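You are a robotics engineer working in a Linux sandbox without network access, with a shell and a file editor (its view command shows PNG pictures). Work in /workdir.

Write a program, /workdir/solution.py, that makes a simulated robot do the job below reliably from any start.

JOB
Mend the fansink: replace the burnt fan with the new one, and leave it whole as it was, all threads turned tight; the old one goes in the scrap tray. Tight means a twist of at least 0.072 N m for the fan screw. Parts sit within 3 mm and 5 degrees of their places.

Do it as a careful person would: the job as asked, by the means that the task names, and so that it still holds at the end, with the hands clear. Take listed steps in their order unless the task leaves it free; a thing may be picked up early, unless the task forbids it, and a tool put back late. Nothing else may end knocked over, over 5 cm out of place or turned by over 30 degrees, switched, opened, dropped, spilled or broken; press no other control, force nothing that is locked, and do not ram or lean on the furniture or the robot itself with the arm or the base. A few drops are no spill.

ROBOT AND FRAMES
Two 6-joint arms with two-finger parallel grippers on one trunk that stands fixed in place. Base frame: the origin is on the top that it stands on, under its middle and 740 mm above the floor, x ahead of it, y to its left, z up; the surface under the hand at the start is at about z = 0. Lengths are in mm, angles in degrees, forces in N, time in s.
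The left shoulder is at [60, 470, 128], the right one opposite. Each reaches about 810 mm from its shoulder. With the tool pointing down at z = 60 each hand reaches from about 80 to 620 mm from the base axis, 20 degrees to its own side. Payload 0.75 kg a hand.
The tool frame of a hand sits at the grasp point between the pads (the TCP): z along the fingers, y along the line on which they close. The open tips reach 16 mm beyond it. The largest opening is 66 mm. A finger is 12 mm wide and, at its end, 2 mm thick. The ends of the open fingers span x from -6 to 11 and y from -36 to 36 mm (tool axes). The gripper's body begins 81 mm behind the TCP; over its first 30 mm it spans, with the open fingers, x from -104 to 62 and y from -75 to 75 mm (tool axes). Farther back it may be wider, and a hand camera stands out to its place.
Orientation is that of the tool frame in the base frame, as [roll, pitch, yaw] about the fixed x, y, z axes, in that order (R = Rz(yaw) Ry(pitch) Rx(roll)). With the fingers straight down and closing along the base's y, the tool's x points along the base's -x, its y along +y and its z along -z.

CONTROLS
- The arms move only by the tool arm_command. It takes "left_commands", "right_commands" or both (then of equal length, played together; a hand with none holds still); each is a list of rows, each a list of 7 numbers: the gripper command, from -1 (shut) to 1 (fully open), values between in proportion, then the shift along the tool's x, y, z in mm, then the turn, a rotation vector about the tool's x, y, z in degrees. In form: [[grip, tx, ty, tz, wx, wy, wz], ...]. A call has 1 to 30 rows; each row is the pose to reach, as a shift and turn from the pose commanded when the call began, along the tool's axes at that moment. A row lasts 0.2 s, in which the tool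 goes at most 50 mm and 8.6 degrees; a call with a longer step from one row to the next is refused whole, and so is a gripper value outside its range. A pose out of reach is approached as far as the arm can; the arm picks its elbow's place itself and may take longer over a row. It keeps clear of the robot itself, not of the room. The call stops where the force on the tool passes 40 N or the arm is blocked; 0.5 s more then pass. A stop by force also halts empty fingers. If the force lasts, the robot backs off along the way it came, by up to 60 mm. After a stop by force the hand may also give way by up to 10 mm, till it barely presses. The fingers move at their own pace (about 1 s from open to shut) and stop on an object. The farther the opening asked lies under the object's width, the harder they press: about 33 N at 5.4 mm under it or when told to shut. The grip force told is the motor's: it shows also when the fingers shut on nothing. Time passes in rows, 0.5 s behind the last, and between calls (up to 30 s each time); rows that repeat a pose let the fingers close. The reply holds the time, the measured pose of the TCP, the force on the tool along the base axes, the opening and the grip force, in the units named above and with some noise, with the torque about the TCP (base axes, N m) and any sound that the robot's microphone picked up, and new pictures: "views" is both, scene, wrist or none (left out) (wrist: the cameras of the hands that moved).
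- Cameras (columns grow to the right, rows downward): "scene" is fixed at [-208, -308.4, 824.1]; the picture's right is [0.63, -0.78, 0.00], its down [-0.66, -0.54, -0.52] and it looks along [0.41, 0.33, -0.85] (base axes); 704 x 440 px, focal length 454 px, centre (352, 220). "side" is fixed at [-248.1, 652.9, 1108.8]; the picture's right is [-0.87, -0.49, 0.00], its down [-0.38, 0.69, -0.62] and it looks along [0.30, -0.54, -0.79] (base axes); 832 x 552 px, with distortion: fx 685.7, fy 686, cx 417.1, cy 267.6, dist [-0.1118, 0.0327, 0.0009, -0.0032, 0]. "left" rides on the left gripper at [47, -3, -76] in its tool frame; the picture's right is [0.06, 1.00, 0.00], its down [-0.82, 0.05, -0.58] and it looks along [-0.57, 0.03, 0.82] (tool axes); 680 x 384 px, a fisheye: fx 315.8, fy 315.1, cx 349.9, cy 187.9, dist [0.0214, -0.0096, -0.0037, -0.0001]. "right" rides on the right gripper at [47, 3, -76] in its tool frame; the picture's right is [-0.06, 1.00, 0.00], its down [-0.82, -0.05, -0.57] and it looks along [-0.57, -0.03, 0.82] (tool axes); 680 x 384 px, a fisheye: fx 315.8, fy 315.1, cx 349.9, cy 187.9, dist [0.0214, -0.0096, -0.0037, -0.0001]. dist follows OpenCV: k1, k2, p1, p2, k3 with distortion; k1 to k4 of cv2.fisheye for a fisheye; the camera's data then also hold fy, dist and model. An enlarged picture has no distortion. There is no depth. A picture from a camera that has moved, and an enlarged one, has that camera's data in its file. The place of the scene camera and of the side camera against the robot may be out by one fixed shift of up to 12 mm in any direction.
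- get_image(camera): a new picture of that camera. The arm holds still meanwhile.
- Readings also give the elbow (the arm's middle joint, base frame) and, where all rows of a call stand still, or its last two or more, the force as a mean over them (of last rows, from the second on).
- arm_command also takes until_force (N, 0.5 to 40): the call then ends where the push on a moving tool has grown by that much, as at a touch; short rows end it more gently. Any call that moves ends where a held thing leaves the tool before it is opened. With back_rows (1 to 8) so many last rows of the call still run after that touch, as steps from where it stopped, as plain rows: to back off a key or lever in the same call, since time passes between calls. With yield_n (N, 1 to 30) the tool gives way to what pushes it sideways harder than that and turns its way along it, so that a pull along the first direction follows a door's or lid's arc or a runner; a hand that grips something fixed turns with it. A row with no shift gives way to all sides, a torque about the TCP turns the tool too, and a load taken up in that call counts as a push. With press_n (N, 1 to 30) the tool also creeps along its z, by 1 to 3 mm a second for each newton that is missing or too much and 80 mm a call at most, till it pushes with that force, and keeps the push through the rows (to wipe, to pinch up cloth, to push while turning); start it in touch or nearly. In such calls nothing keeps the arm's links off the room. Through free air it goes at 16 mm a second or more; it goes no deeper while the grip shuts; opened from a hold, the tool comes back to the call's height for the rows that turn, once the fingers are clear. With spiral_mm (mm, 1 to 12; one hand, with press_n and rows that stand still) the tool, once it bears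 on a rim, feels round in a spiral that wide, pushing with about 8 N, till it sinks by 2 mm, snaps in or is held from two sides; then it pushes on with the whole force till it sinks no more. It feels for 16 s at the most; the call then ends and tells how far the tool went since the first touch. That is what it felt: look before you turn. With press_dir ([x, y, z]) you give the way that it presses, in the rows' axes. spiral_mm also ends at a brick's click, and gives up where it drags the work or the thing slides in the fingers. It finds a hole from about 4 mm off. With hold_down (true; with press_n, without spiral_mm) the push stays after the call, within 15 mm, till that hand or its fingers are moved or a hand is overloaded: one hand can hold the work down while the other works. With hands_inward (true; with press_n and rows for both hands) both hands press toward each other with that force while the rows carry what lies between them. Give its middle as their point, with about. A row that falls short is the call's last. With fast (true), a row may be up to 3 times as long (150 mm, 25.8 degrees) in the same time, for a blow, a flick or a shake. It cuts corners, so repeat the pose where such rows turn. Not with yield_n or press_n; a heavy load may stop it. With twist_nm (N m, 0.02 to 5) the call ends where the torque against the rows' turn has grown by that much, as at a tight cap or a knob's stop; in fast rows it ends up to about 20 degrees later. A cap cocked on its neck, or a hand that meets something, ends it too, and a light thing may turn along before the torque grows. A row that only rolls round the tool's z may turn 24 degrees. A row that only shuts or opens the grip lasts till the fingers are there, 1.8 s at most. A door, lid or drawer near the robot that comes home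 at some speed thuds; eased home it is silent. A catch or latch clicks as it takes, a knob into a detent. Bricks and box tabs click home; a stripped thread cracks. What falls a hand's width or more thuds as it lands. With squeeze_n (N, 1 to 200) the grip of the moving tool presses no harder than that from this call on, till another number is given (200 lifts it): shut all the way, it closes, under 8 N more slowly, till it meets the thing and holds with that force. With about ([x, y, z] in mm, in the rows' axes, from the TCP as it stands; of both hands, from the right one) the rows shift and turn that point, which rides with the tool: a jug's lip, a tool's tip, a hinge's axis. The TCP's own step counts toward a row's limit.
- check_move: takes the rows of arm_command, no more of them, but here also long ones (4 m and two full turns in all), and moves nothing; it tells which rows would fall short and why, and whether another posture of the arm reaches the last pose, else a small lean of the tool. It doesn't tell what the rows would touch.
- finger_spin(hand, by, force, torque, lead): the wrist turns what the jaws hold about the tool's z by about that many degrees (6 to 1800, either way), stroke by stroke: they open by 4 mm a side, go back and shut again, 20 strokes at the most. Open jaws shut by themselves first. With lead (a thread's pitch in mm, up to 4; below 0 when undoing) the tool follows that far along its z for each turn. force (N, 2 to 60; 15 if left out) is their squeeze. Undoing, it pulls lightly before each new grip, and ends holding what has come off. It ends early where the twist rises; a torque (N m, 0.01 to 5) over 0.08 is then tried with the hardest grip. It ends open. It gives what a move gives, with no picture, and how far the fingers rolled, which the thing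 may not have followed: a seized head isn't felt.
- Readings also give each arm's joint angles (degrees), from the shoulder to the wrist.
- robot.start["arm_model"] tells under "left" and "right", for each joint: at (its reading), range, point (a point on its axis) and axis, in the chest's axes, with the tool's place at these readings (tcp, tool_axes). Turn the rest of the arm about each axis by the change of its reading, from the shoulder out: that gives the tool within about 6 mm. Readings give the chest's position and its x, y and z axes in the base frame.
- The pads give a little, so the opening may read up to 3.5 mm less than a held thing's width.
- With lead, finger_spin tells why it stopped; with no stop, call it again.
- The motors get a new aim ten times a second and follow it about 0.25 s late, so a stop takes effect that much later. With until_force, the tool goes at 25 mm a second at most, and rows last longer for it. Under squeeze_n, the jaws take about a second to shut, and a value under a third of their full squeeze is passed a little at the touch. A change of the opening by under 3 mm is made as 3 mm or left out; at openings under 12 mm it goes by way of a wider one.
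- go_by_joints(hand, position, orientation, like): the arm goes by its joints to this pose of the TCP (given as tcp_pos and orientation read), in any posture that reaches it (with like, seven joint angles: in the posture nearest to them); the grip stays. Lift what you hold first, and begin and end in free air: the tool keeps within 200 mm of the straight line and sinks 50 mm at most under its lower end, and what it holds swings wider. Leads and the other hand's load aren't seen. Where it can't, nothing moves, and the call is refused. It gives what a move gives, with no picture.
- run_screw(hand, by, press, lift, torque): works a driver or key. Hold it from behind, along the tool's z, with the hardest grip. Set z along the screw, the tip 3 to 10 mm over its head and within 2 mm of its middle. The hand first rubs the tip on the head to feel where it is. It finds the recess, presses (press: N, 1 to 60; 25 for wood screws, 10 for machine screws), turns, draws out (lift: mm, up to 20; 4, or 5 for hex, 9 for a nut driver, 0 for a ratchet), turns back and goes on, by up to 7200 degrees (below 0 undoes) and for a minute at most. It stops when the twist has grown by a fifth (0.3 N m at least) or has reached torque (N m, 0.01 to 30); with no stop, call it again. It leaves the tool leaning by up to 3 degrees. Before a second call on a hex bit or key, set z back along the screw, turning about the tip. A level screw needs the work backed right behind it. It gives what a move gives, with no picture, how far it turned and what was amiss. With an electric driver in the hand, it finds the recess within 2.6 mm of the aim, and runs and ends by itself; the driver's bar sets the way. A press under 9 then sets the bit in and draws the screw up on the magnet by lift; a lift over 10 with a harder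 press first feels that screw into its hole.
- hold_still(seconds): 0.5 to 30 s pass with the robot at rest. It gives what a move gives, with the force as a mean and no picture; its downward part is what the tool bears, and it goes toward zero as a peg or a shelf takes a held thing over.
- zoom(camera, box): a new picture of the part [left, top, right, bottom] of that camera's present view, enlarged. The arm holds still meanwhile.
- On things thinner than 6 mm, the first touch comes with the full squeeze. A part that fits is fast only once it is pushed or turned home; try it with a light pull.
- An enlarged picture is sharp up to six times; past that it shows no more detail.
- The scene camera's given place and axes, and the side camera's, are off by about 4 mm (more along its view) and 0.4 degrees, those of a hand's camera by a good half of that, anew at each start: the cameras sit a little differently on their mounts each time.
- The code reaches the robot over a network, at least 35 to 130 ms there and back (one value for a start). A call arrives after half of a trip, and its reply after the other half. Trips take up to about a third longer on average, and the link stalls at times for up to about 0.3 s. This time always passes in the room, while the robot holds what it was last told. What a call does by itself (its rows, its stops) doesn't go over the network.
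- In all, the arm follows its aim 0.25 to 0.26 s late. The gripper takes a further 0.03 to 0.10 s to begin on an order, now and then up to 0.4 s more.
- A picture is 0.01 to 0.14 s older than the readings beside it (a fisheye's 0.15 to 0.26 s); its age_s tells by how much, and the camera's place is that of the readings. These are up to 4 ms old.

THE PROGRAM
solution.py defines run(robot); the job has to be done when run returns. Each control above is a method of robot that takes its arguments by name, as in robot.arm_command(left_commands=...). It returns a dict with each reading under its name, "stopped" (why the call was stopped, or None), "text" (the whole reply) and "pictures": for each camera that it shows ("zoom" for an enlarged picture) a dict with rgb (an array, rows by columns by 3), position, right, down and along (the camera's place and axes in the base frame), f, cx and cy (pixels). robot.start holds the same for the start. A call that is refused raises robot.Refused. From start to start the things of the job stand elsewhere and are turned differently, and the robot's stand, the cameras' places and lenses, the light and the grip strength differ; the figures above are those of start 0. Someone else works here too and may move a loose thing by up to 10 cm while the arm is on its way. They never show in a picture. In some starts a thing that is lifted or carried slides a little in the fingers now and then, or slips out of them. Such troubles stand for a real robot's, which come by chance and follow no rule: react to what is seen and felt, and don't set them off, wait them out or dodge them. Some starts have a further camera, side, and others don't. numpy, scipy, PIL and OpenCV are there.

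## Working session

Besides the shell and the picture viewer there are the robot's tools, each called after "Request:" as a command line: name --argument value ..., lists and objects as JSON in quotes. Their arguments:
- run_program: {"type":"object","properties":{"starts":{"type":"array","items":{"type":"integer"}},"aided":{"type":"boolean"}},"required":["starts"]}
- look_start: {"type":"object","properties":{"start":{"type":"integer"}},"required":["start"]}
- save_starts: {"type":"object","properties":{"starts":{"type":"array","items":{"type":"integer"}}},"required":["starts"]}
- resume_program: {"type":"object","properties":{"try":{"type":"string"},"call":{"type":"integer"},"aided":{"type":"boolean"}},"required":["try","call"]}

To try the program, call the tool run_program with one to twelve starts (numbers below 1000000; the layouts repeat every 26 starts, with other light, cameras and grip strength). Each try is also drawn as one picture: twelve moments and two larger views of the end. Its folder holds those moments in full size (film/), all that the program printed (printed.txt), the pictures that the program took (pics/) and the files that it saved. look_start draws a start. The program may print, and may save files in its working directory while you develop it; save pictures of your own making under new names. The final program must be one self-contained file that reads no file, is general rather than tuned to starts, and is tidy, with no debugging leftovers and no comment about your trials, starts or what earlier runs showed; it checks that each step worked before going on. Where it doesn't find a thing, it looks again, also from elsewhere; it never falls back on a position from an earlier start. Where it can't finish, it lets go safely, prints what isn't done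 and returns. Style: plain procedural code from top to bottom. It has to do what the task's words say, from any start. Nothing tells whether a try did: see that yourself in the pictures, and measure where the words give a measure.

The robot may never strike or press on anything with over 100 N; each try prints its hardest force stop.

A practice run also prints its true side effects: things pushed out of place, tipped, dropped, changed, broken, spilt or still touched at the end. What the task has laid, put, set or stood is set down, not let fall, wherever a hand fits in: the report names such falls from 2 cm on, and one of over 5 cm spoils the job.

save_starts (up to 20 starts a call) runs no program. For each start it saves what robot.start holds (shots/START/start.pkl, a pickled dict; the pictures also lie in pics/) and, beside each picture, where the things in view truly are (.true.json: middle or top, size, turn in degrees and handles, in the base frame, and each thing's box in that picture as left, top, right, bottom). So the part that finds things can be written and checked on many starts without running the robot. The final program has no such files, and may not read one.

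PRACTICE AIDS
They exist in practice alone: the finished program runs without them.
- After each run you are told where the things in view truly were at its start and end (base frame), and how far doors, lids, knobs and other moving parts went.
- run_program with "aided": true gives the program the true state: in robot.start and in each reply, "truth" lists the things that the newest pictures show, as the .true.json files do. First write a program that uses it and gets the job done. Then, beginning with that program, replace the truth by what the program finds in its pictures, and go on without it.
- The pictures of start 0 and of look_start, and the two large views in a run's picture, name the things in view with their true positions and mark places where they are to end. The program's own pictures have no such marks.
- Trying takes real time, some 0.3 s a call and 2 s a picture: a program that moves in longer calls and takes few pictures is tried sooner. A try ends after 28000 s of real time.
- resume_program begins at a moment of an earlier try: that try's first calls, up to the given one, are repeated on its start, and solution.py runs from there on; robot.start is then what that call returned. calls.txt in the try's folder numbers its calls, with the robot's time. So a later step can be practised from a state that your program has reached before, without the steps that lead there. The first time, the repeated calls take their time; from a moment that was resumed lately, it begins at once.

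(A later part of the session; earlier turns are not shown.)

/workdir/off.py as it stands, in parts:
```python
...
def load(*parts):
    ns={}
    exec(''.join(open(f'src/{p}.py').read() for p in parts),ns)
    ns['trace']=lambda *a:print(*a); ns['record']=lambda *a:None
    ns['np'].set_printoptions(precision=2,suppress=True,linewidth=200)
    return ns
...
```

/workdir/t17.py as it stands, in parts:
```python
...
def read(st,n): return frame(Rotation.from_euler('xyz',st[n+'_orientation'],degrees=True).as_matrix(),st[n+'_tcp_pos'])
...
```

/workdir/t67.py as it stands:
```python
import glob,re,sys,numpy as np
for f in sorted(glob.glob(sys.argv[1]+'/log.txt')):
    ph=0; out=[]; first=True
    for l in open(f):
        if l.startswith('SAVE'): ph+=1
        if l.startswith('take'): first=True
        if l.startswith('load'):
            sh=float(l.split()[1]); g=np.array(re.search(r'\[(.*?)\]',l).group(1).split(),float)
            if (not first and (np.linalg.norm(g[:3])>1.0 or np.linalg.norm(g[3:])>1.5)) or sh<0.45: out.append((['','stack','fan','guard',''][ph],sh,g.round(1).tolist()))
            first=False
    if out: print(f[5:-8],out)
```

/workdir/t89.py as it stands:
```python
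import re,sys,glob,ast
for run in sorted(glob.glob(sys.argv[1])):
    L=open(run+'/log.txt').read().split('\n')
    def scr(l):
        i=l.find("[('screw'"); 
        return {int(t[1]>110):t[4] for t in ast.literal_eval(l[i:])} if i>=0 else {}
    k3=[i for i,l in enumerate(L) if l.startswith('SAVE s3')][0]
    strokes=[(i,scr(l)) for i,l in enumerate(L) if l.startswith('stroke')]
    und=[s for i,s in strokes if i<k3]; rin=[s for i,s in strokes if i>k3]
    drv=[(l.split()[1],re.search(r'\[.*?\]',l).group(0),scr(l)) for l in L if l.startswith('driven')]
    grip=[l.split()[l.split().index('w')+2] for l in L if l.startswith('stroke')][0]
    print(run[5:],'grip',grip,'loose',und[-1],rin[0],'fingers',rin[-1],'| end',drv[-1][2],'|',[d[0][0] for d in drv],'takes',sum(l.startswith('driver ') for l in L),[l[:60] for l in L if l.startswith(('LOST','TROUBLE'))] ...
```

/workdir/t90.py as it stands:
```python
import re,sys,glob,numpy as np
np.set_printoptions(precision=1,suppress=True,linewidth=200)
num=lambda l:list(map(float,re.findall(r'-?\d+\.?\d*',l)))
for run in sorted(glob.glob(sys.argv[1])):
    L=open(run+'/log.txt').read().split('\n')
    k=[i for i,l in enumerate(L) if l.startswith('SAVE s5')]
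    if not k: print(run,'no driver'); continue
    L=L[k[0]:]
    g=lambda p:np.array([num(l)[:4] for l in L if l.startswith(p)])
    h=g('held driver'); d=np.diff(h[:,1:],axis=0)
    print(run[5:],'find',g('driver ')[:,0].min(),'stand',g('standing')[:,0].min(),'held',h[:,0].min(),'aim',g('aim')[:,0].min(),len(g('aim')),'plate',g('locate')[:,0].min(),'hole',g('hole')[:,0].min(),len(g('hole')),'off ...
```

Request:
run_program --starts '[2,37,41,52,86,87,88,89]' --aided true

```text
start 2: the program ran to its end; ended at 771 s after 640 calls; force stops 0; side effects: none; picture: runs/056_start2/film.png
truly, at the start (base frame, mm): server heat sink middle [110.0, 0.0, 39.0], turned -90.0 degrees; new fan middle [107.0, -288.0, 13.0], turned -47.0 degrees; finger guard middle [110.0, 0.0, 66.0], turned -90.0 degrees; fan screw middle [134.0, -25.0, 54.0], turned -90.0 degrees; burnt fan middle [110.0, 0.0, 51.0], turned -90.0 degrees; scrap tray top [96.0, 246.0, 4.0], turned -92.0 degrees; cold plate leaflet middle [336.0, -210.0, 133.0], turned 90.0 degrees; fansink leaflet middle [339.0, 281.0, 133.0], turned -75.0 degrees; scrap tray middle [96.0, 246.0, 18.0], turned -92.0 degrees; hose fitting middle [615.0, 176.0, 23.0], turned 90.0 degrees; hose fitting middle [615.0, 224.0, 23.0], turned 90.0 degrees; short cross screwdriver middle [-10.0, -233.0, 69.0], turned -90.0 degrees; copper base plate middle [580.0, -160.0, 9.0], turned 90.0 degrees; manifold block middle [580.0, -305.0, 8.0], turned 90.0 degrees; skived fin insert middle [695.0, 50.0, 7.0], turned 90.0 degrees; skived fin insert middle [695.0, -25.0, 7.0], turned 90.0 degrees
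truly, at the end (base frame, mm): server heat sink middle [110.0, 0.0, 39.0], turned -90.0 degrees; new fan middle [110.0, -1.0, 50.0], turned -90.0 degrees; finger guard middle [110.0, -1.0, 66.0], turned -90.0 degrees; fan screw middle [85.0, 24.0, 54.0], turned 120.0 degrees; fan screw middle [134.0, -25.0, 54.0], turned 124.0 degrees; burnt fan middle [92.0, 244.0, 17.0], turned -90.0 degrees; scrap tray top [96.0, 246.0, 4.0], turned -92.0 degrees; short cross screwdriver middle [-10.0, -232.0, 69.0], turned -90.0 degrees; scrap tray middle [96.0, 246.0, 18.0], turned -92.0 degrees; fansink leaflet middle [339.0, 281.0, 133.0], turned -75.0 degrees; cold plate leaflet middle [336.0, -210.0, 133.0], turned 90.0 degrees
The fansink is mended.

start 37: the program ran to its end; ended at 777 s after 639 calls; force stops 0; side effects: none; picture: runs/056_start37/film.png
truly, at the start (base frame, mm): server heat sink middle [110.0, 0.0, 39.0], turned -90.0 degrees; new fan middle [114.0, -269.0, 13.0], turned 38.0 degrees; finger guard middle [110.0, 0.0, 66.0], turned -90.0 degrees; fan screw middle [86.0, 24.0, 54.0], turned -90.0 degrees; fan screw middle [134.0, -25.0, 54.0], turned -90.0 degrees; burnt fan middle [110.0, 0.0, 51.0], turned -90.0 degrees; scrap tray top [60.0, 229.0, 4.0], turned -112.0 degrees; cold plate leaflet middle [336.0, -210.0, 133.0], turned 90.0 degrees; fansink leaflet middle [298.0, 258.0, 133.0], turned -93.0 degrees; dust cap middle [535.0, 171.0, 10.0], turned 90.0 degrees; dust cap middle [535.0, 229.0, 10.0], turned 90.0 degrees; copper base plate middle [580.0, -160.0, 9.0], turned 90.0 degrees; manifold block middle [580.0, -305.0, 8.0], turned 90.0 degrees; hose fitting middle [615.0, 176.0, 23.0], turned 90.0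 degrees; hose fitting middle [615.0, 224.0, 23.0], turned 90.0 degrees; hex driver middle [602.0, 340.0, 69.0], turned 90.0 degrees
truly, at the end (base frame, mm): server heat sink middle [110.0, 0.0, 39.0], turned -90.0 degrees; new fan middle [110.0, 0.0, 50.0], turned -90.0 degrees; finger guard middle [110.0, -1.0, 66.0], turned -90.0 degrees; fan screw middle [85.0, 24.0, 54.0], turned 82.0 degrees; fan screw middle [134.0, -25.0, 54.0], turned 101.0 degrees; burnt fan middle [67.0, 231.0, 17.0], turned -89.0 degrees; scrap tray top [60.0, 229.0, 4.0], turned -112.0 degrees; short cross screwdriver middle [-10.0, -231.0, 69.0], turned -89.0 degrees; fansink leaflet middle [298.0, 258.0, 133.0], turned -93.0 degrees; scrap tray middle [60.0, 229.0, 18.0], turned -112.0 degrees; cold plate leaflet middle [336.0, -210.0, 133.0], turned 90.0 degrees
The fansink is mended.

start 41: the program ran to its end; ended at 806 s after 686 calls; force stops 0; side effects: none; picture: runs/056_start41/film.png
truly, at the start (base frame, mm): server heat sink middle [110.0, 0.0, 39.0], turned -90.0 degrees; new fan middle [95.0, -197.0, 13.0], turned -79.0 degrees; finger guard middle [110.0, 0.0, 66.0], turned -90.0 degrees; fan screw middle [134.0, -25.0, 54.0], turned -90.0 degrees; burnt fan middle [110.0, 0.0, 51.0], turned -90.0 degrees; scrap tray top [7.0, 257.0, 4.0], turned -106.0 degrees; cold plate leaflet middle [336.0, -210.0, 133.0], turned 90.0 degrees; fansink leaflet middle [284.0, 320.0, 133.0], turned -97.0 degrees; copper base plate middle [580.0, -160.0, 9.0], turned 90.0 degrees; hex driver middle [602.0, 340.0, 69.0], turned 90.0 degrees; manifold block middle [580.0, -305.0, 8.0], turned 90.0 degrees; scrap tray middle [7.0, 257.0, 18.0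], turned -106.0 degrees; short cross screwdriver middle [-10.0, -233.0, 69.0], turned -90.0 degrees; hose fitting middle [615.0, 176.0, 23.0], turned 90.0 degrees; hose fitting middle [615.0, 224.0, 23.0], turned 90.0 degrees; fibre gasket middle [685.0, -160.0, 18.0], turned 90.0 degrees
truly, at the end (base frame, mm): server heat sink middle [110.0, 0.0, 39.0], turned -90.0 degrees; new fan middle [110.0, -1.0, 50.0], turned -90.0 degrees; finger guard middle [109.0, -1.0, 66.0], turned -90.0 degrees; fan screw middle [85.0, 24.0, 54.0], turned 113.0 degrees; fan screw middle [134.0, -25.0, 54.0], turned 116.0 degrees; burnt fan middle [11.0, 260.0, 17.0], turned -89.0 degrees; scrap tray top [7.0, 257.0, 4.0], turned -106.0 degrees; short cross screwdriver middle [-10.0, -232.0, 69.0], turned -90.0 degrees; fansink leaflet middle [284.0, 320.0, 133.0], turned -97.0 degrees; scrap tray middle [7.0, 257.0, 18.0], turned -106.0 degrees; cold plate leaflet middle [336.0, -210.0, 133.0], turned 90.0 degrees
The fansink is mended.

start 52: the program ran to its end; ended at 762 s after 644 calls; force stops 0; side effects: none; picture: runs/056_start52/film.png
truly, at the start (base frame, mm): server heat sink middle [110.0, -50.0, 39.0], turned -90.0 degrees; new fan middle [69.0, -186.0, 13.0], turned -91.0 degrees; finger guard middle [110.0, -50.0, 66.0], turned -90.0 degrees; fan screw middle [85.0, -26.0, 54.0], turned -90.0 degrees; fan screw middle [134.0, -75.0, 54.0], turned -90.0 degrees; burnt fan middle [110.0, -50.0, 51.0], turned -90.0 degrees; scrap tray top [139.0, 225.0, 4.0], turned -114.0 degrees; fansink leaflet middle [378.0, 196.0, 133.0], turned -91.0 degrees; cold plate leaflet middle [347.0, -264.0, 133.0], turned 92.0 degrees; scrap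 tray middle [139.0, 225.0, 18.0], turned -114.0 degrees; short cross screwdriver middle [-10.0, -283.0, 69.0], turned -90.0 degrees; hose fitting middle [615.0, 174.0, 23.0], turned 90.0 degrees; copper base plate middle [580.0, -210.0, 9.0], turned 90.0 degrees; hex driver middle [602.0, 290.0, 69.0], turned 90.0 degrees
truly, at the end (base frame, mm): server heat sink middle [110.0, -50.0, 39.0], turned -90.0 degrees; new fan middle [110.0, -50.0, 50.0], turned -90.0 degrees; finger guard middle [110.0, -50.0, 66.0], turned -90.0 degrees; fan screw middle [85.0, -26.0, 54.0], turned 115.0 degrees; fan screw middle [134.0, -75.0, 54.0], turned 99.0 degrees; burnt fan middle [146.0, 221.0, 17.0], turned -90.0 degrees; scrap tray top [139.0, 225.0, 4.0], turned -114.0 degrees; short cross screwdriver middle [-11.0, -281.0, 69.0], turned -90.0 degrees; scrap tray middle [139.0, 225.0, 18.0], turned -114.0 degrees; cold plate leaflet middle [347.0, -264.0, 133.0], turned 92.0 degrees; fansink leaflet middle [378.0, 196.0, 133.0], turned -91.0 degrees
The fansink is mended.

start 86: the program ran to its end; ended at 746 s after 632 calls; force stops 0; side effects: none; picture: runs/056_start86/film.png
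truly, at the start (base frame, mm): server heat sink middle [110.0, 0.0, 39.0], turned -90.0 degrees; new fan middle [91.0, -159.0, 13.0], turned -95.0 degrees; finger guard middle [110.0, 0.0, 66.0], turned -90.0 degrees; fan screw middle [86.0, 24.0, 54.0], turned -90.0 degrees; fan screw middle [134.0, -25.0, 54.0], turned -90.0 degrees; burnt fan middle [110.0, 0.0, 51.0], turned -90.0 degrees; scrap tray top [48.0, 204.0, 4.0], turned -112.0 degrees; fansink leaflet middle [347.0, 253.0, 133.0], turned -75.0 degrees; cold plate leaflet middle [336.0, -210.0, 133.0], turned 90.0 degrees; short cross screwdriver middle [-10.0, -233.0, 69.0], turned -90.0 degrees; scrap tray middle [48.0, 204.0, 18.0], turned -112.0 degrees; hex driver middle [602.0, 340.0, 69.0], turned 90.0 degrees; hose fitting middle [615.0, 224.0, 23.0], turned 90.0 degrees; copper base plate middle [580.0, -160.0, 9.0], turned 90.0 degrees
truly, at the end (base frame, mm): server heat sink middle [110.0, 0.0, 39.0], turned -90.0 degrees; new fan middle [110.0, -1.0, 50.0], turned -90.0 degrees; finger guard middle [110.0, 0.0, 66.0], turned -90.0 degrees; fan screw middle [86.0, 24.0, 54.0], turned 105.0 degrees; fan screw middle [134.0, -25.0, 54.0], turned 101.0 degrees; burnt fan middle [46.0, 204.0, 17.0], turned -90.0 degrees; scrap tray top [48.0, 203.0, 4.0], turned -112.0 degrees; short cross screwdriver middle [-10.0, -233.0, 69.0], turned -89.0 degrees; scrap tray middle [48.0, 203.0, 18.0], turned -112.0 degrees; cold plate leaflet middle [336.0, -210.0, 133.0], turned 90.0 degrees; fansink leaflet middle [347.0, 253.0, 133.0], turned -75.0 degrees
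The fansink is mended.

start 87: the program ran to its end; ended at 766 s after 625 calls; force stops 0; side effects: none; picture: runs/056_start87/film.png
truly, at the start (base frame, mm): server heat sink middle [110.0, 0.0, 39.0], turned -90.0 degrees; new fan middle [127.0, -178.0, 13.0], turned -139.0 degrees; finger guard middle [110.0, 0.0, 66.0], turned -90.0 degrees; burnt fan middle [110.0, 0.0, 51.0], turned -90.0 degrees; scrap tray top [8.0, 173.0, 4.0], turned -80.0 degrees; dust cap middle [535.0, 229.0, 10.0], turned 90.0 degrees; dust cap middle [535.0, 171.0, 10.0], turned 90.0 degrees; fansink leaflet middle [306.0, 337.0, 133.0], turned -80.0 degrees; hex driver middle [601.0, 341.0, 69.0], turned 90.0 degrees; hose fitting middle [615.0, 224.0, 23.0], turned 90.0 degrees; hose fitting middle [615.0, 176.0, 23.0], turned 90.0 degrees; cold plate leaflet middle [336.0, -210.0, 133.0], turned 90.0 degrees; manifold block middle [580.0, -305.0, 8.0], turned 90.0 degrees; socket screw middle [695.0, 185.0, 18.0], turned 90.0 degrees; socket screw middle [695.0, 155.0, 18.0], turned 90.0 degrees; skived fin insert middle [695.0, 50.0, 7.0], turned 90.0 degrees
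truly, at the end (base frame, mm): server heat sink middle [110.0, 0.0, 39.0], turned -90.0 degrees; new fan middle [110.0, 0.0, 50.0], turned -90.0 degrees; finger guard middle [110.0, 0.0, 66.0], turned -90.0 degrees; fan screw middle [86.0, 24.0, 54.0], turned 119.0 degrees; fan screw middle [134.0, -25.0, 54.0], turned 118.0 degrees; burnt fan middle [16.0, 175.0, 17.0], turned -90.0 degrees; scrap tray top [8.0, 173.0, 4.0], turned -80.0 degrees; short cross screwdriver middle [-11.0, -230.0, 69.0], turned -90.0 degrees; fansink leaflet middle [306.0, 337.0, 133.0], turned -80.0 degrees; scrap tray middle [8.0, 173.0, 18.0], turned -80.0 degrees; cold plate leaflet middle [336.0, -210.0, 133.0], turned 90.0 degrees
The fansink is mended.

start 88: the program ran to its end; ended at 775 s after 648 calls; force stops 0; side effects: none; picture: runs/056_start88/film.png
truly, at the start (base frame, mm): server heat sink middle [110.0, -50.0, 39.0], turned -90.0 degrees; new fan middle [134.0, -285.0, 13.0], turned -27.0 degrees; finger guard middle [110.0, -50.0, 66.0], turned -90.0 degrees; fan screw middle [134.0, -75.0, 54.0], turned -90.0 degrees; burnt fan middle [110.0, -50.0, 51.0], turned -90.0 degrees; scrap tray top [72.0, 170.0, 4.0], turned -60.0 degrees; hex driver middle [601.0, 291.0, 69.0], turned 90.0 degrees; cold plate leaflet middle [345.0, -263.0, 133.0], turned 92.0 degrees; fansink leaflet middle [303.0, 244.0, 133.0], turned -94.0 degrees; dust cap middle [535.0, 179.0, 10.0], turned 90.0 degrees; hose fitting middle [615.0, 174.0, 23.0], turned 90.0 degrees; dust cap middle [535.0, 121.0, 10.0], turned 90.0 degrees; hose fitting middle [615.0, 126.0, 23.0], turned 90.0 degrees; short cross screwdriver middle [-10.0, -283.0, 69.0],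 turned -90.0 degrees; manifold block middle [580.0, -355.0, 8.0], turned 90.0 degrees; copper base plate middle [580.0, -210.0, 9.0], turned 90.0 degrees
truly, at the end (base frame, mm): server heat sink middle [110.0, -50.0, 39.0], turned -90.0 degrees; new fan middle [110.0, -50.0, 50.0], turned -90.0 degrees; finger guard middle [110.0, -50.0, 66.0], turned -91.0 degrees; fan screw middle [86.0, -25.0, 54.0], turned 119.0 degrees; fan screw middle [134.0, -75.0, 54.0], turned 118.0 degrees; burnt fan middle [75.0, 171.0, 17.0], turned -90.0 degrees; scrap tray top [72.0, 170.0, 4.0], turned -60.0 degrees; short cross screwdriver middle [-8.0, -282.0, 69.0], turned -90.0 degrees; fansink leaflet middle [303.0, 244.0, 133.0], turned -94.0 degrees; scrap tray middle [72.0, 170.0, 18.0], turned -60.0 degrees; cold plate leaflet middle [345.0, -263.0, 133.0], turned 92.0 degrees
The fansink is mended.

start 89: the program ran to its end; ended at 782 s after 647 calls; force stops 0; side effects: none; picture: runs/056_start89/film.png
truly, at the start (base frame, mm): server heat sink middle [110.0, 0.0, 39.0], turned -90.0 degrees; new fan middle [114.0, -269.0, 13.0], turned 38.0 degrees; finger guard middle [110.0, 0.0, 66.0], turned -90.0 degrees; burnt fan middle [110.0, 0.0, 51.0], turned -90.0 degrees; scrap tray top [60.0, 229.0, 4.0], turned -112.0 degrees; cold plate leaflet middle [336.0, -210.0, 133.0], turned 90.0 degrees; fansink leaflet middle [298.0, 258.0, 133.0], turned -93.0 degrees; dust cap middle [535.0, 171.0, 10.0], turned 90.0 degrees; dust cap middle [535.0, 229.0, 10.0], turned 90.0 degrees; copper base plate middle [580.0, -160.0, 9.0], turned 90.0 degrees; hose fitting middle [615.0, 176.0, 23.0], turned 90.0 degrees; hex driver middle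 [602.0, 340.0, 69.0], turned 90.0 degrees; hose fitting middle [615.0, 224.0, 23.0], turned 90.0 degrees; manifold block middle [580.0, -305.0, 8.0], turned 90.0 degrees; fibre gasket middle [685.0, -160.0, 18.0], turned 90.0 degrees; socket screw middle [695.0, 155.0, 18.0], turned 90.0 degrees
truly, at the end (base frame, mm): server heat sink middle [110.0, 0.0, 39.0], turned -90.0 degrees; new fan middle [109.0, 0.0, 50.0], turned -90.0 degrees; finger guard middle [109.0, 0.0, 66.0], turned -90.0 degrees; fan screw middle [85.0, 24.0, 54.0], turned 115.0 degrees; fan screw middle [134.0, -25.0, 54.0], turned 118.0 degrees; burnt fan middle [67.0, 230.0, 17.0], turned -90.0 degrees; scrap tray top [60.0, 229.0, 4.0], turned -112.0 degrees; short cross screwdriver middle [-10.0, -231.0, 69.0], turned -90.0 degrees; fansink leaflet middle [298.0, 258.0, 133.0], turned -93.0 degrees; scrap tray middle [60.0, 229.0, 18.0], turned -112.0 degrees; cold plate leaflet middle [336.0, -210.0, 133.0], turned 90.0 degrees
The fansink is mended.
```

```bash
cd /workdir; python3 t89.py 'runs/056_*'; python3 t90.py 'runs/056_*'; python3 t67.py 'runs/056_start*' | cut -c1-200
```

```text
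056_start2 grip 33.4 loose {0: 142, 1: 150} {0: 147, 1: -2} fingers {0: 128, 1: 133} | end {0: 119, 1: 124} | ['T', 'T'] takes 1 []
056_start37 grip 22.6 loose {0: 131, 1: 127} {0: 127, 1: -27} fingers {0: 99, 1: 120} | end {0: 82, 1: 101} | ['T', 'T'] takes 1 []
056_start41 grip 32.5 loose {0: 137, 1: 149} {0: 144, 1: -10} fingers {0: 122, 1: 126} | end {0: 112, 1: 115} | ['T', 'T'] takes 1 []
056_start52 grip 22.7 loose {0: 138, 1: 133} {0: 142, 1: -26} fingers {0: 132, 1: 119} | end {0: 115, 1: 99} | ['T', 'T'] takes 1 []
056_start86 grip 26.3 loose {0: 130, 1: 127} {0: 133, 1: -26} fingers {0: 119, 1: 118} | end {0: 105, 1: 101} | ['T', 'T'] takes 1 []
056_start87 grip 32.9 loose {0: 145} {0: 150, 1: -9} fingers {0: 129} | end {0: 119, 1: 117} | ['T', 'T'] takes 1 []
056_start88 grip 27.0 loose {0: 133, 1: 131} {0: 145, 1: -7} fingers {0: 135, 1: 133} | end {0: 119, 1: 118} | ['T', 'T'] takes 1 []
056_start89 grip 33.2 loose {0: 136} {0: 145, 1: -8} fingers {0: 127} | end {0: 115, 1: 117} | ['T', 'T'] takes 1 []
056_start2 find 0.94 stand 0.84 held 0.71 aim 0.71 5 plate 0.99 hole 1.0 1 off [1.7 2.5] maxdz 3.8 -0.1 depth [-4.1 -4.1] [0.6 0.9]
056_start37 find 0.87 stand 0.79 held 0.64 aim 0.66 4 plate 1.0 hole 1.0 1 off [2.1 1.2] maxdz 3.3 -0.3 depth [-3.7 -3.7] [0.9 0.6]
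056_start41 find 0.91 stand 0.81 held 0.72 aim 0.85 4 plate 1.0 hole 1.0 1 off [0.9 2.2] maxdz 6.3 -0.1 depth [-3.4 -3.3] [0.6 1.4]
056_start52 find 0.92 stand 0.79 held 0.69 aim 0.73 4 plate 0.99 hole 1.0 1 off [2.6 0.2] maxdz 4.5 -0.2 depth [-3.5 -4.1] [0.1 0.2]
056_start86 find 0.89 stand 0.8 held 0.67 aim 0.77 4 plate 1.0 hole 1.0 1 off [1.1 0.3] maxdz 0.1 -0.2 depth [-3.9 -3.6] [0.6 0.3]
056_start87 find 0.9 stand 0.85 held 0.73 aim 0.78 4 plate 1.0 hole 1.0 1 off [1.4 0.1] maxdz 0.1 -0.1 depth [-3.9 -4. ] [0.4 0.2]
056_start88 find 0.88 stand 0.83 held 0.62 aim 0.68 5 plate 1.0 hole 1.0 1 off [5.9 2.6] maxdz 0.6 -0.5 depth [-3.1 -3. ] [0.7 0.5]
056_start89 find 0.94 stand 0.8 held 0.57 aim 0.77 4 plate 1.0 hole 1.0 1 off [2.2 0.3] maxdz 0.0 -0.1 depth [-3.3 -3.4] [1.1 0.7]
056_start2 [('fan', 0.9, [0.2, -0.1, 6.2, 0.1, 1.0, 0.0])]
056_start37 [('fan', 0.87, [0.2, 0.0, 4.3, -0.1, 0.5, -0.1])]
056_start41 [('fan', 0.82, [0.1, -0.1, 2.6, 0.2, 0.5, -0.3])]
```

```bash
cd /workdir; ls runs | tail -3; cat fin.py; cp -r src w/src_v6
```

```text
056_start87
056_start88
056_start89
"""Build the final solution.py from src/, without the tracing."""
import ast, builtins, glob, re
src = "".join(open(p).read() for p in sorted(glob.glob("src/[a-z]_*.py")))
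out = []
for l in src.split("\n"):
    if re.match(r'\s*(trace|note|record|save)\(', l) or re.match(r'\s*(view\["last_fit"\]|hand\["force"\]) =', l):
        continue
    out.append(l.replace("except Lost as trouble:", "except Lost:"))
text = "\n".join(out)
t = ast.parse(text)
defined = {n.name for n in ast.walk(t) if isinstance(n, (ast.FunctionDef, ast.ClassDef, ast.ExceptHandler))} | {n.id for n in ast.walk(t) if isinstance(n, ast.Name) and isinstance(n.ctx, ast.Store)} | {a.arg for n in ast.walk(t) if isinstance(n, ast.arguments) for a in n.args + [x for x in (n.vararg, n.kwarg) if x]} | set(dir(builtins)) | {"np", "cv2", "Rotation"}
used = {n.id for n in ast.walk(t) if isinstance(n, ast.Name) and isinstance(n.ctx, ast.Load)}
print("undefined", used - defined)
print("unused top-level", [n.name for n in t.body if isinstance(n, (ast.FunctionDef, ast.ClassDef)) and n.name not in used],
      [x.id for n in t.body if isinstance(n, ast.Assign) for tg in n.targets for x in ast.walk(tg) if isinstance(x, ast.Name) and x.id not in used])
for f in t.body:
    if isinstance(f, ast.FunctionDef):
        st = {n.id for n in ast.walk(f) if isinstance(n, ast.Name) and isinstance(n.ctx, ast.Store)} | {a.arg for a in f.args.args}
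        ld = {n.id for n in ast.walk(f) if isinstance(n, ast.Name) and isinstance(n.ctx, ast.Load)}
        if st - ld - {"_"}:
            print("unused in", f.name, st - ld - {"_"})
print("long lines", [(i + 1, len(l)) for i, l in enumerate(out) if len(l) > 120])
print("lines", len(out))
open("solution.py", "w").write(text)
```

```bash
cd /workdir; grep -E '^(held driver|bear|turn|driven|aim|in hole|down hole|standing)' runs/056_start88/log.txt | cut -c1-150; sed -n 110,225p src/e_find.py
```

```text
standing 0.9 [ -18.21 -275.65    2.74] [ 1.24 -0.29  0.06]
standing 0.83 [ -17.93 -275.95    3.18] [ 1.27 -0.34  0.  ]
held driver 0.72 [ 0.88 -0.83 93.87] [-0.    0.01 -1.  ] -150.05
held driver 0.73 [ 0.9  -0.77 93.87] [-0.    0.01 -1.  ] -150.04
aim 0.84 [ 0.77 -0.24 -7.14]
held driver 0.7 [ 0.89 -0.74 93.92] [-0.    0.01 -1.  ] -150.02
aim 0.85 [ 0.54 -0.12 -0.26]
bear 13.5 [ 1.03  0.98 -2.4 ] [-1.55 -7.9  10.  ] 10.73
turn 0.07 stopped in row 23  157.69
bear 13.5 [ 3.15  0.64 -3.66] [-1.12 -5.79 11.18] 11.69
turn 0.18 stopped in row 5 ( 146.69
bear 13.5 [ 2.99  0.22 -3.73] [-1.27 -5.33 11.5 ] 11.98
turn 0.18 stopped in row 3 ( 143.69
held driver 0.69 [ 2.75 -2.6  93.38] [-0.03  0.03 -1.  ] -150.05
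driven True 143.69 [ 0.45 -0.48 -3.07] [('screw', 86, -25, 54, 135, 0), ('screw', 134, -75, 54, 118, 0)]
held driver 0.68 [ 2.78 -2.5  93.38] [-0.03  0.03 -1.  ] -150.05
aim 0.68 [ -1.17   0.86 -13.54]
held driver 0.7 [ 2.7  -2.38 93.18] [-0.02  0.03 -1.  ] -150.02
aim 0.7 [-1.17  0.06  0.28]
held driver 0.73 [ 2.74 -2.35 93.26] [-0.02  0.03 -1.  ] -149.98
aim 0.69 [-0.07 -0.05  0.07]
bear 13.5 [ 0.72  1.77 -2.46] [ 0.24 -4.1   9.03] 9.35
turn 0.07 stopped in row 6 ( 249.09
bear 13.5 [ 1.61  2.27 -3.36] [ 0.1   0.12 12.06] 12.05
turn 0.18 stopped in row 5 ( 238.27
bear 13.5 [ 2.28  2.23 -3.42] [-0.07 -3.85 10.94] 11.24
turn 0.18 stopped in row 3 ( 234.56
held driver 0.62 [ 5.51 -1.74 92.86] [-0.06  0.02 -1.  ] -150.24
driven True 234.56 [ 0.5   0.2  -2.99] [('screw', 86, -25, 54, 119, 0), ('screw', 134, -75, 54, 118, 0)]
held driver 0.65 [ 5.69 -1.76 93.19] [-0.06  0.02 -1.  ] -150.31
held driver 0.75 [ 5.45 -1.77 92.72] [-0.06  0.02 -1.  ] -150.32
held driver 0.76 [ 5.43 -1.73 92.71] [-0.06  0.02 -1.  ] -150.25
held driver 0.75 [ 5.88 -1.64 93.32] [-0.06  0.02 -1.  ] -150.24
in hole [ 0.19 -0.4  -7.84] [0.63 1.92 3.42]
down hole [  0.18   0.2  -25.68] [-0.5  0.7  3.5]
standing 0.89 [ -18.39 -275.87    2.44] [0.65 1.28 0.09]
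    return [pointing_down((x, side * y, 300), 180) for x, y in ((120, 220), (60, 280), (130, 90), (170, 300))]


def find_jig(hand):
    for pose in lookouts(hand):
        travel(hand, pose)
        view = look(hand, WIDE_BOX)
        calibrate_mount(hand, view)
        camera = eye(hand, view)
        for x, y, _ in blobs(view, camera, 7, is_yellow, 4000)[:3]:
            T, share = plate_near(view, camera, (x, y), 25, np.arange(-90, 90, 4.0))
            trace("survey", share, (camera @ T)[:3, 3])
            if share > 0.7:
                rough = levelled(camera @ T, 0)
                travel(hand, pointing_down(apply(rough, (0, 0, 120)), 180))
                view = look(hand)
                calibrate_mount(hand, view)
                T, share = plate_near(view, eye(hand, view), rough[:2, 3], 35, yaw_of(rough) + np.arange(-10, 11, 2.0))
                trace("jig", share, (eye(hand, view) @ T)[:3, 3])
                if share > 0.8:
                    jig = levelled(eye(hand, view) @ T, 0)
                    anchor(hand, view["q"], jig @ inv(T) @ inv(hand["mount"]))
                    return jig
                break
    raise Trouble("the jig with the fansink was not found")


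def seek(hand, name, model, heights, least, period=90, hide=lambda view: view):
    """Search the bench from the lookouts for a part that lies flat at one of these heights. Gives it and the view."""
    for pose in lookouts(hand):
        travel(hand, pose)
        view = look(hand, WIDE_BOX)
        fits = [(*part_near(hide(view), eye(hand, view), model, z, pose[:2, 3], 210, period), z) for z in heights]
        part, share, z = max(fits, key=lambda f: f[1] - abs(f[0][2, 3] - f[2]) / 100)
        trace("seek", name, share, part[:3, 3], yaw_of(part))
        if share > least:
            return levelled(part, z), view
    raise Trouble(f"the {name} was not found")


def look_closely(hand, model, rough, top):
    """Look at a part from near by. Gives its pose, the share of its edges found, and the view."""
    travel(hand, pointing_down(apply(rough, (0, 0, top + 60)), 180))
    view = look(hand)
    part, share = part_near(view, eye(hand, view), model, rough[2, 3], rough[:2, 3], 40)
    trace("closely", model.__name__, share, part[:3, 3], yaw_of(part))
    return levelled(part, part[2, 3]), share, view


def find_guard(hand, expected):
    """The guard and a view of it: where it is expected, else on the bench, on a fan or on the fansink."""
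    for attempt in range(3):
        if attempt:
            expected = seek(hand, "guard", guard_edges, (2, FAN_HEIGHT + 2, FAN_TOP), 0.5)[0]
        guard, share, view = look_closely(hand, guard_edges, expected, GUARD_HEIGHT)
        if share > 0.55:
            return guard, view
    raise Trouble("the guard was not found")


def by_its_blades(view, camera, fan):
    """A fan's pose with the quarter turn that its blades show."""
    ways = [fan @ upright(0, 0, 0, yaw) for yaw in (0, 90, 180, 270)]
    trace("blades", [round(fit(view, inv(camera) @ way, blade_edges, (3,), FIXED)[1], 2) for way in ways])
    return max(ways, key=lambda way: fit(view, inv(camera) @ way, blade_edges, (3,), FIXED)[1])


def shows_ring(view, camera, fan):
    trace("ring", fit(view, inv(camera) @ fan, ring_edges, (5, 3), SEATED)[1])
    return fit(view, inv(camera) @ fan, ring_edges, (5, 3), SEATED)[1] > 0.4


def find_new_fan(hand):
    """The new fan if it lies face up on the bench, else None, and the red handles that stand about."""
    try:
        rough, view = seek(hand, "new fan", fan_edges, (0,), 0.75)
    except Trouble:
        return None, []
    handles = [blob[:2] for blob in blobs(view, eye(hand, view), HANDLE_TOP, is_red, 300)]
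    fan, share, view = look_closely(hand, fan_edges, rough, FAN_HEIGHT)
    camera = eye(hand, view)
    flat = part_in(view, camera, fan_edges, fan, (4, 3, 2), TUMBLING)[0][2, 2] > np.cos(np.radians(5))
    trace("flat", flat)
    if share > 0.7 and fan[2, 3] < 10 and flat and shows_ring(view, camera, fan):
        return by_its_blades(view, camera, fan), handles
    return None, handles


def fan_anyhow(view, camera, centre, span):
    """The new fan near a place, however it lies, and the share of its edges found."""
    fits = []
    for tilt, z in TUMBLES:
        lie = frame(turn([tilt, 0, 0]), (0, 0, z)) @ frame(p=-FAN_MIDDLE)
        edges = placed(lie, tumbled_fan_edges(apply(inv(lie), (0, 0, camera[2, 3]))))
        yaws = np.arange(0, 360 if tilt % 180 else 90, 6.0)
        fits += [part_in(view, camera, tumbled_fan_edges, upright(x, y, 0, yaw) @ lie, (9, 6, 4, 3, 2, 2), TUMBLING)
                 for x, y, yaw in sweep(view, camera, edges, edges[:, 2].mean(), centre, span, yaws, 1.5, 2)]
    return max(fits, key=lambda f: f[1])


def find_tumbled_fan(hand, jig):
    """The new fan where a fall or a turn has left it: on the jig or on the right hand's side of it."""
    for y in (-100, -20, -190, 60):
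        travel(hand, pointing_down(apply(jig, (30, y, 230)), 180))
        view = look(hand)
        rough, share = fan_anyhow(view, eye(hand, view), apply(jig, (0, y, 0)), 140)
        middle = apply(rough, FAN_MIDDLE)
        trace("tumbled?", share, middle, float(np.degrees(np.arccos(rough[2, 2]))), truths("new fan"))
        if share > 0.5:
            travel(hand, pointing_down(middle + [30, 0, 100], 180))
            view = look(hand)
            fan, share = fan_anyhow(view, eye(hand, view), middle, 30)
            trace("tumbled", share, apply(fan, FAN_MIDDLE), float(np.degrees(np.arccos(fan[2, 2]))))
            if share > 0.65:
                return fan
    raise Trouble("the new fan was not found")
```

```bash
cd /workdir; for r in 019_start2 022_start2 023_start37; do echo == $r; grep -nE 'slipped|left the|leaves|SAVE s2|^take|^load|^plan' runs/$r/log.txt | sed -n '/SAVE s2/,$p' | head -7 | cut -c1-260; done; python3 - <<'EOF'
import pickle,numpy as np
l,r,jig,c=pickle.load(open('/workdir/runs/056_start88/s4.pkl','rb'))
np.set_printoptions(precision=1,suppress=True)
print(r['range'],r['points'],r['axes'],r['at'],r['home'],sep='\n')
EOF
```

```text
== 019_start2
186:SAVE s2.pkl t 276.4
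194:take 0.98 [-0.52 -0.37  0.52  0.01 -0.01 -0.03]
227:take 0.93 [-0.33  0.01 -0.01 -0.   -0.    0.05]
251:load 0.91 [ 0.38 -0.53 -0.15 -0.06 -0.   -0.03] [('w fan', 108, -289, 13, -47, 0), ('guard', 93, 249, 33, -90, 0), ('screw', 118, 223, 24, 149, 0), ('t fan', 93, 249, 17, -90, 0)]
252:NOTE t 356.7 right tip [  91.55 -294.88   94.92] w 0.0 stopped in row 8 (right hand): the held thing left the tool; the commanded pose is now the measured one ['stopped in row 8 (right hand): the held thing left the tool; the commanded pose is now the meas
253:LOST a part slipped out of the fingers
262:take 0.99 [-0.13 -0.35 -0.08  0.01 -0.01  0.06]
== 022_start2
400:SAVE s2.pkl t 297.1
413:plan 219.93 0 39.93
417:take 0.97 [-0.41 -0.43 -0.38  0.   -0.    0.02]
442:load 0.91 [ 0.37  0.03 -0.24  0.05  0.03  0.03] [('w fan', 107, -289, 13, -47, 0), ('guard', 91, 245, 33, -91, 0), ('screw', 115, 220, 24, 152, 0), ('t fan', 91, 246, 17, -91, 0)]
443:NOTE t 329.5 right tip [  91.08 -293.84   62.84] w 0.0 stopped in row 5 (right hand): the held thing left the tool; the commanded pose is now the measured one ["right joints allow a turn about the tool's z of: [140.0, -200.0]", 'stopped in row 5 (right han
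445:LOST a part slipped out of the fingers
467:plan 218.93 0 38.93
== 023_start37
374:SAVE s2.pkl t 288.9
386:plan 36.52 0 126.52
391:take 0.91 [ 0.29  0.25 -0.5  -0.   -0.   -0.09]
412:load 0.88 [-0.28 -0.96 -0.04 -0.29  0.09 -0.11] [('w fan', 114, -268, 13, 38, 0), ('guard', 67, 230, 33, -90, 0), ('screw', 41, 255, 24, 136, 0), ('screw', 90, 206, 24, 132, 0), ('t fan', 67, 230, 17, -90, 0)]
414:NOTE t 332.7 right tip [ 149.91 -104.82   95.53] w 0.0 stopped in row 30 (right hand): the held thing left the tool; the commanded pose is now the measured one ["right joints allow a turn about the tool's z of: [100.0, -240.0]", 'stopped in row 30 (right h
415:LOST a part slipped out of the fingers
436:plan 183.94 0 -86.06
[[-175.  175.]
 [-104.   70.]
 [   2.  178.]
 [-175.  175.]
 [-105.  126.]
 [-175.  175.]]
[[  60.  -469.9   79.8]
 [  60.  -469.9  127.8]
 [  42.8 -475.7  433.2]
 [ 224.8 -414.6  489.4]
 [ 315.7 -384.1  517.6]
 [ 314.6 -384.4  412.8]]
[[ 0.   0.   1. ]
 [-0.3  0.9  0. ]
 [-0.3  0.9  0. ]
 [ 0.9  0.3  0.3]
 [-0.3  0.9  0. ]
 [-0.  -0.  -1. ]]
[ 18.6 -14.6  88.3   0.1 107.   18.4]
[[  -1.    -0.    -0.   313.7]
 [  -0.     1.    -0.  -384.6]
 [   0.    -0.    -1.   317.9]
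 [   0.     0.     0.     1. ]]
```

```bash
cd /workdir; python3 - <<'EOF'
p='fin.py'; s=open(p).read()
s=s.replace('''r'\\s*(view\\["last_fit"\\]|hand\\["force"\\]) =\'''','''r'\\s*view\\["last_fit"\\] =\'''')
open(p,'w').write(s)
EOF
grep -n last_fit fin.py; python3 fin.py; grep -nE 'trace|truth|DEV|pickle|open\(' solution.py; cp solution.py w/final_v2.py
```

```text
6:    if re.match(r'\s*(trace|note|record|save)\(', l) or re.match(r'\s*view\["last_fit"\] =', l):
undefined set()
unused top-level ['run'] []
unused in fin_edges {'at'}
unused in ring_edges {'at'}
unused in blade_edges {'at'}
unused in hole_edges {'at'}
long lines []
lines 1639
```

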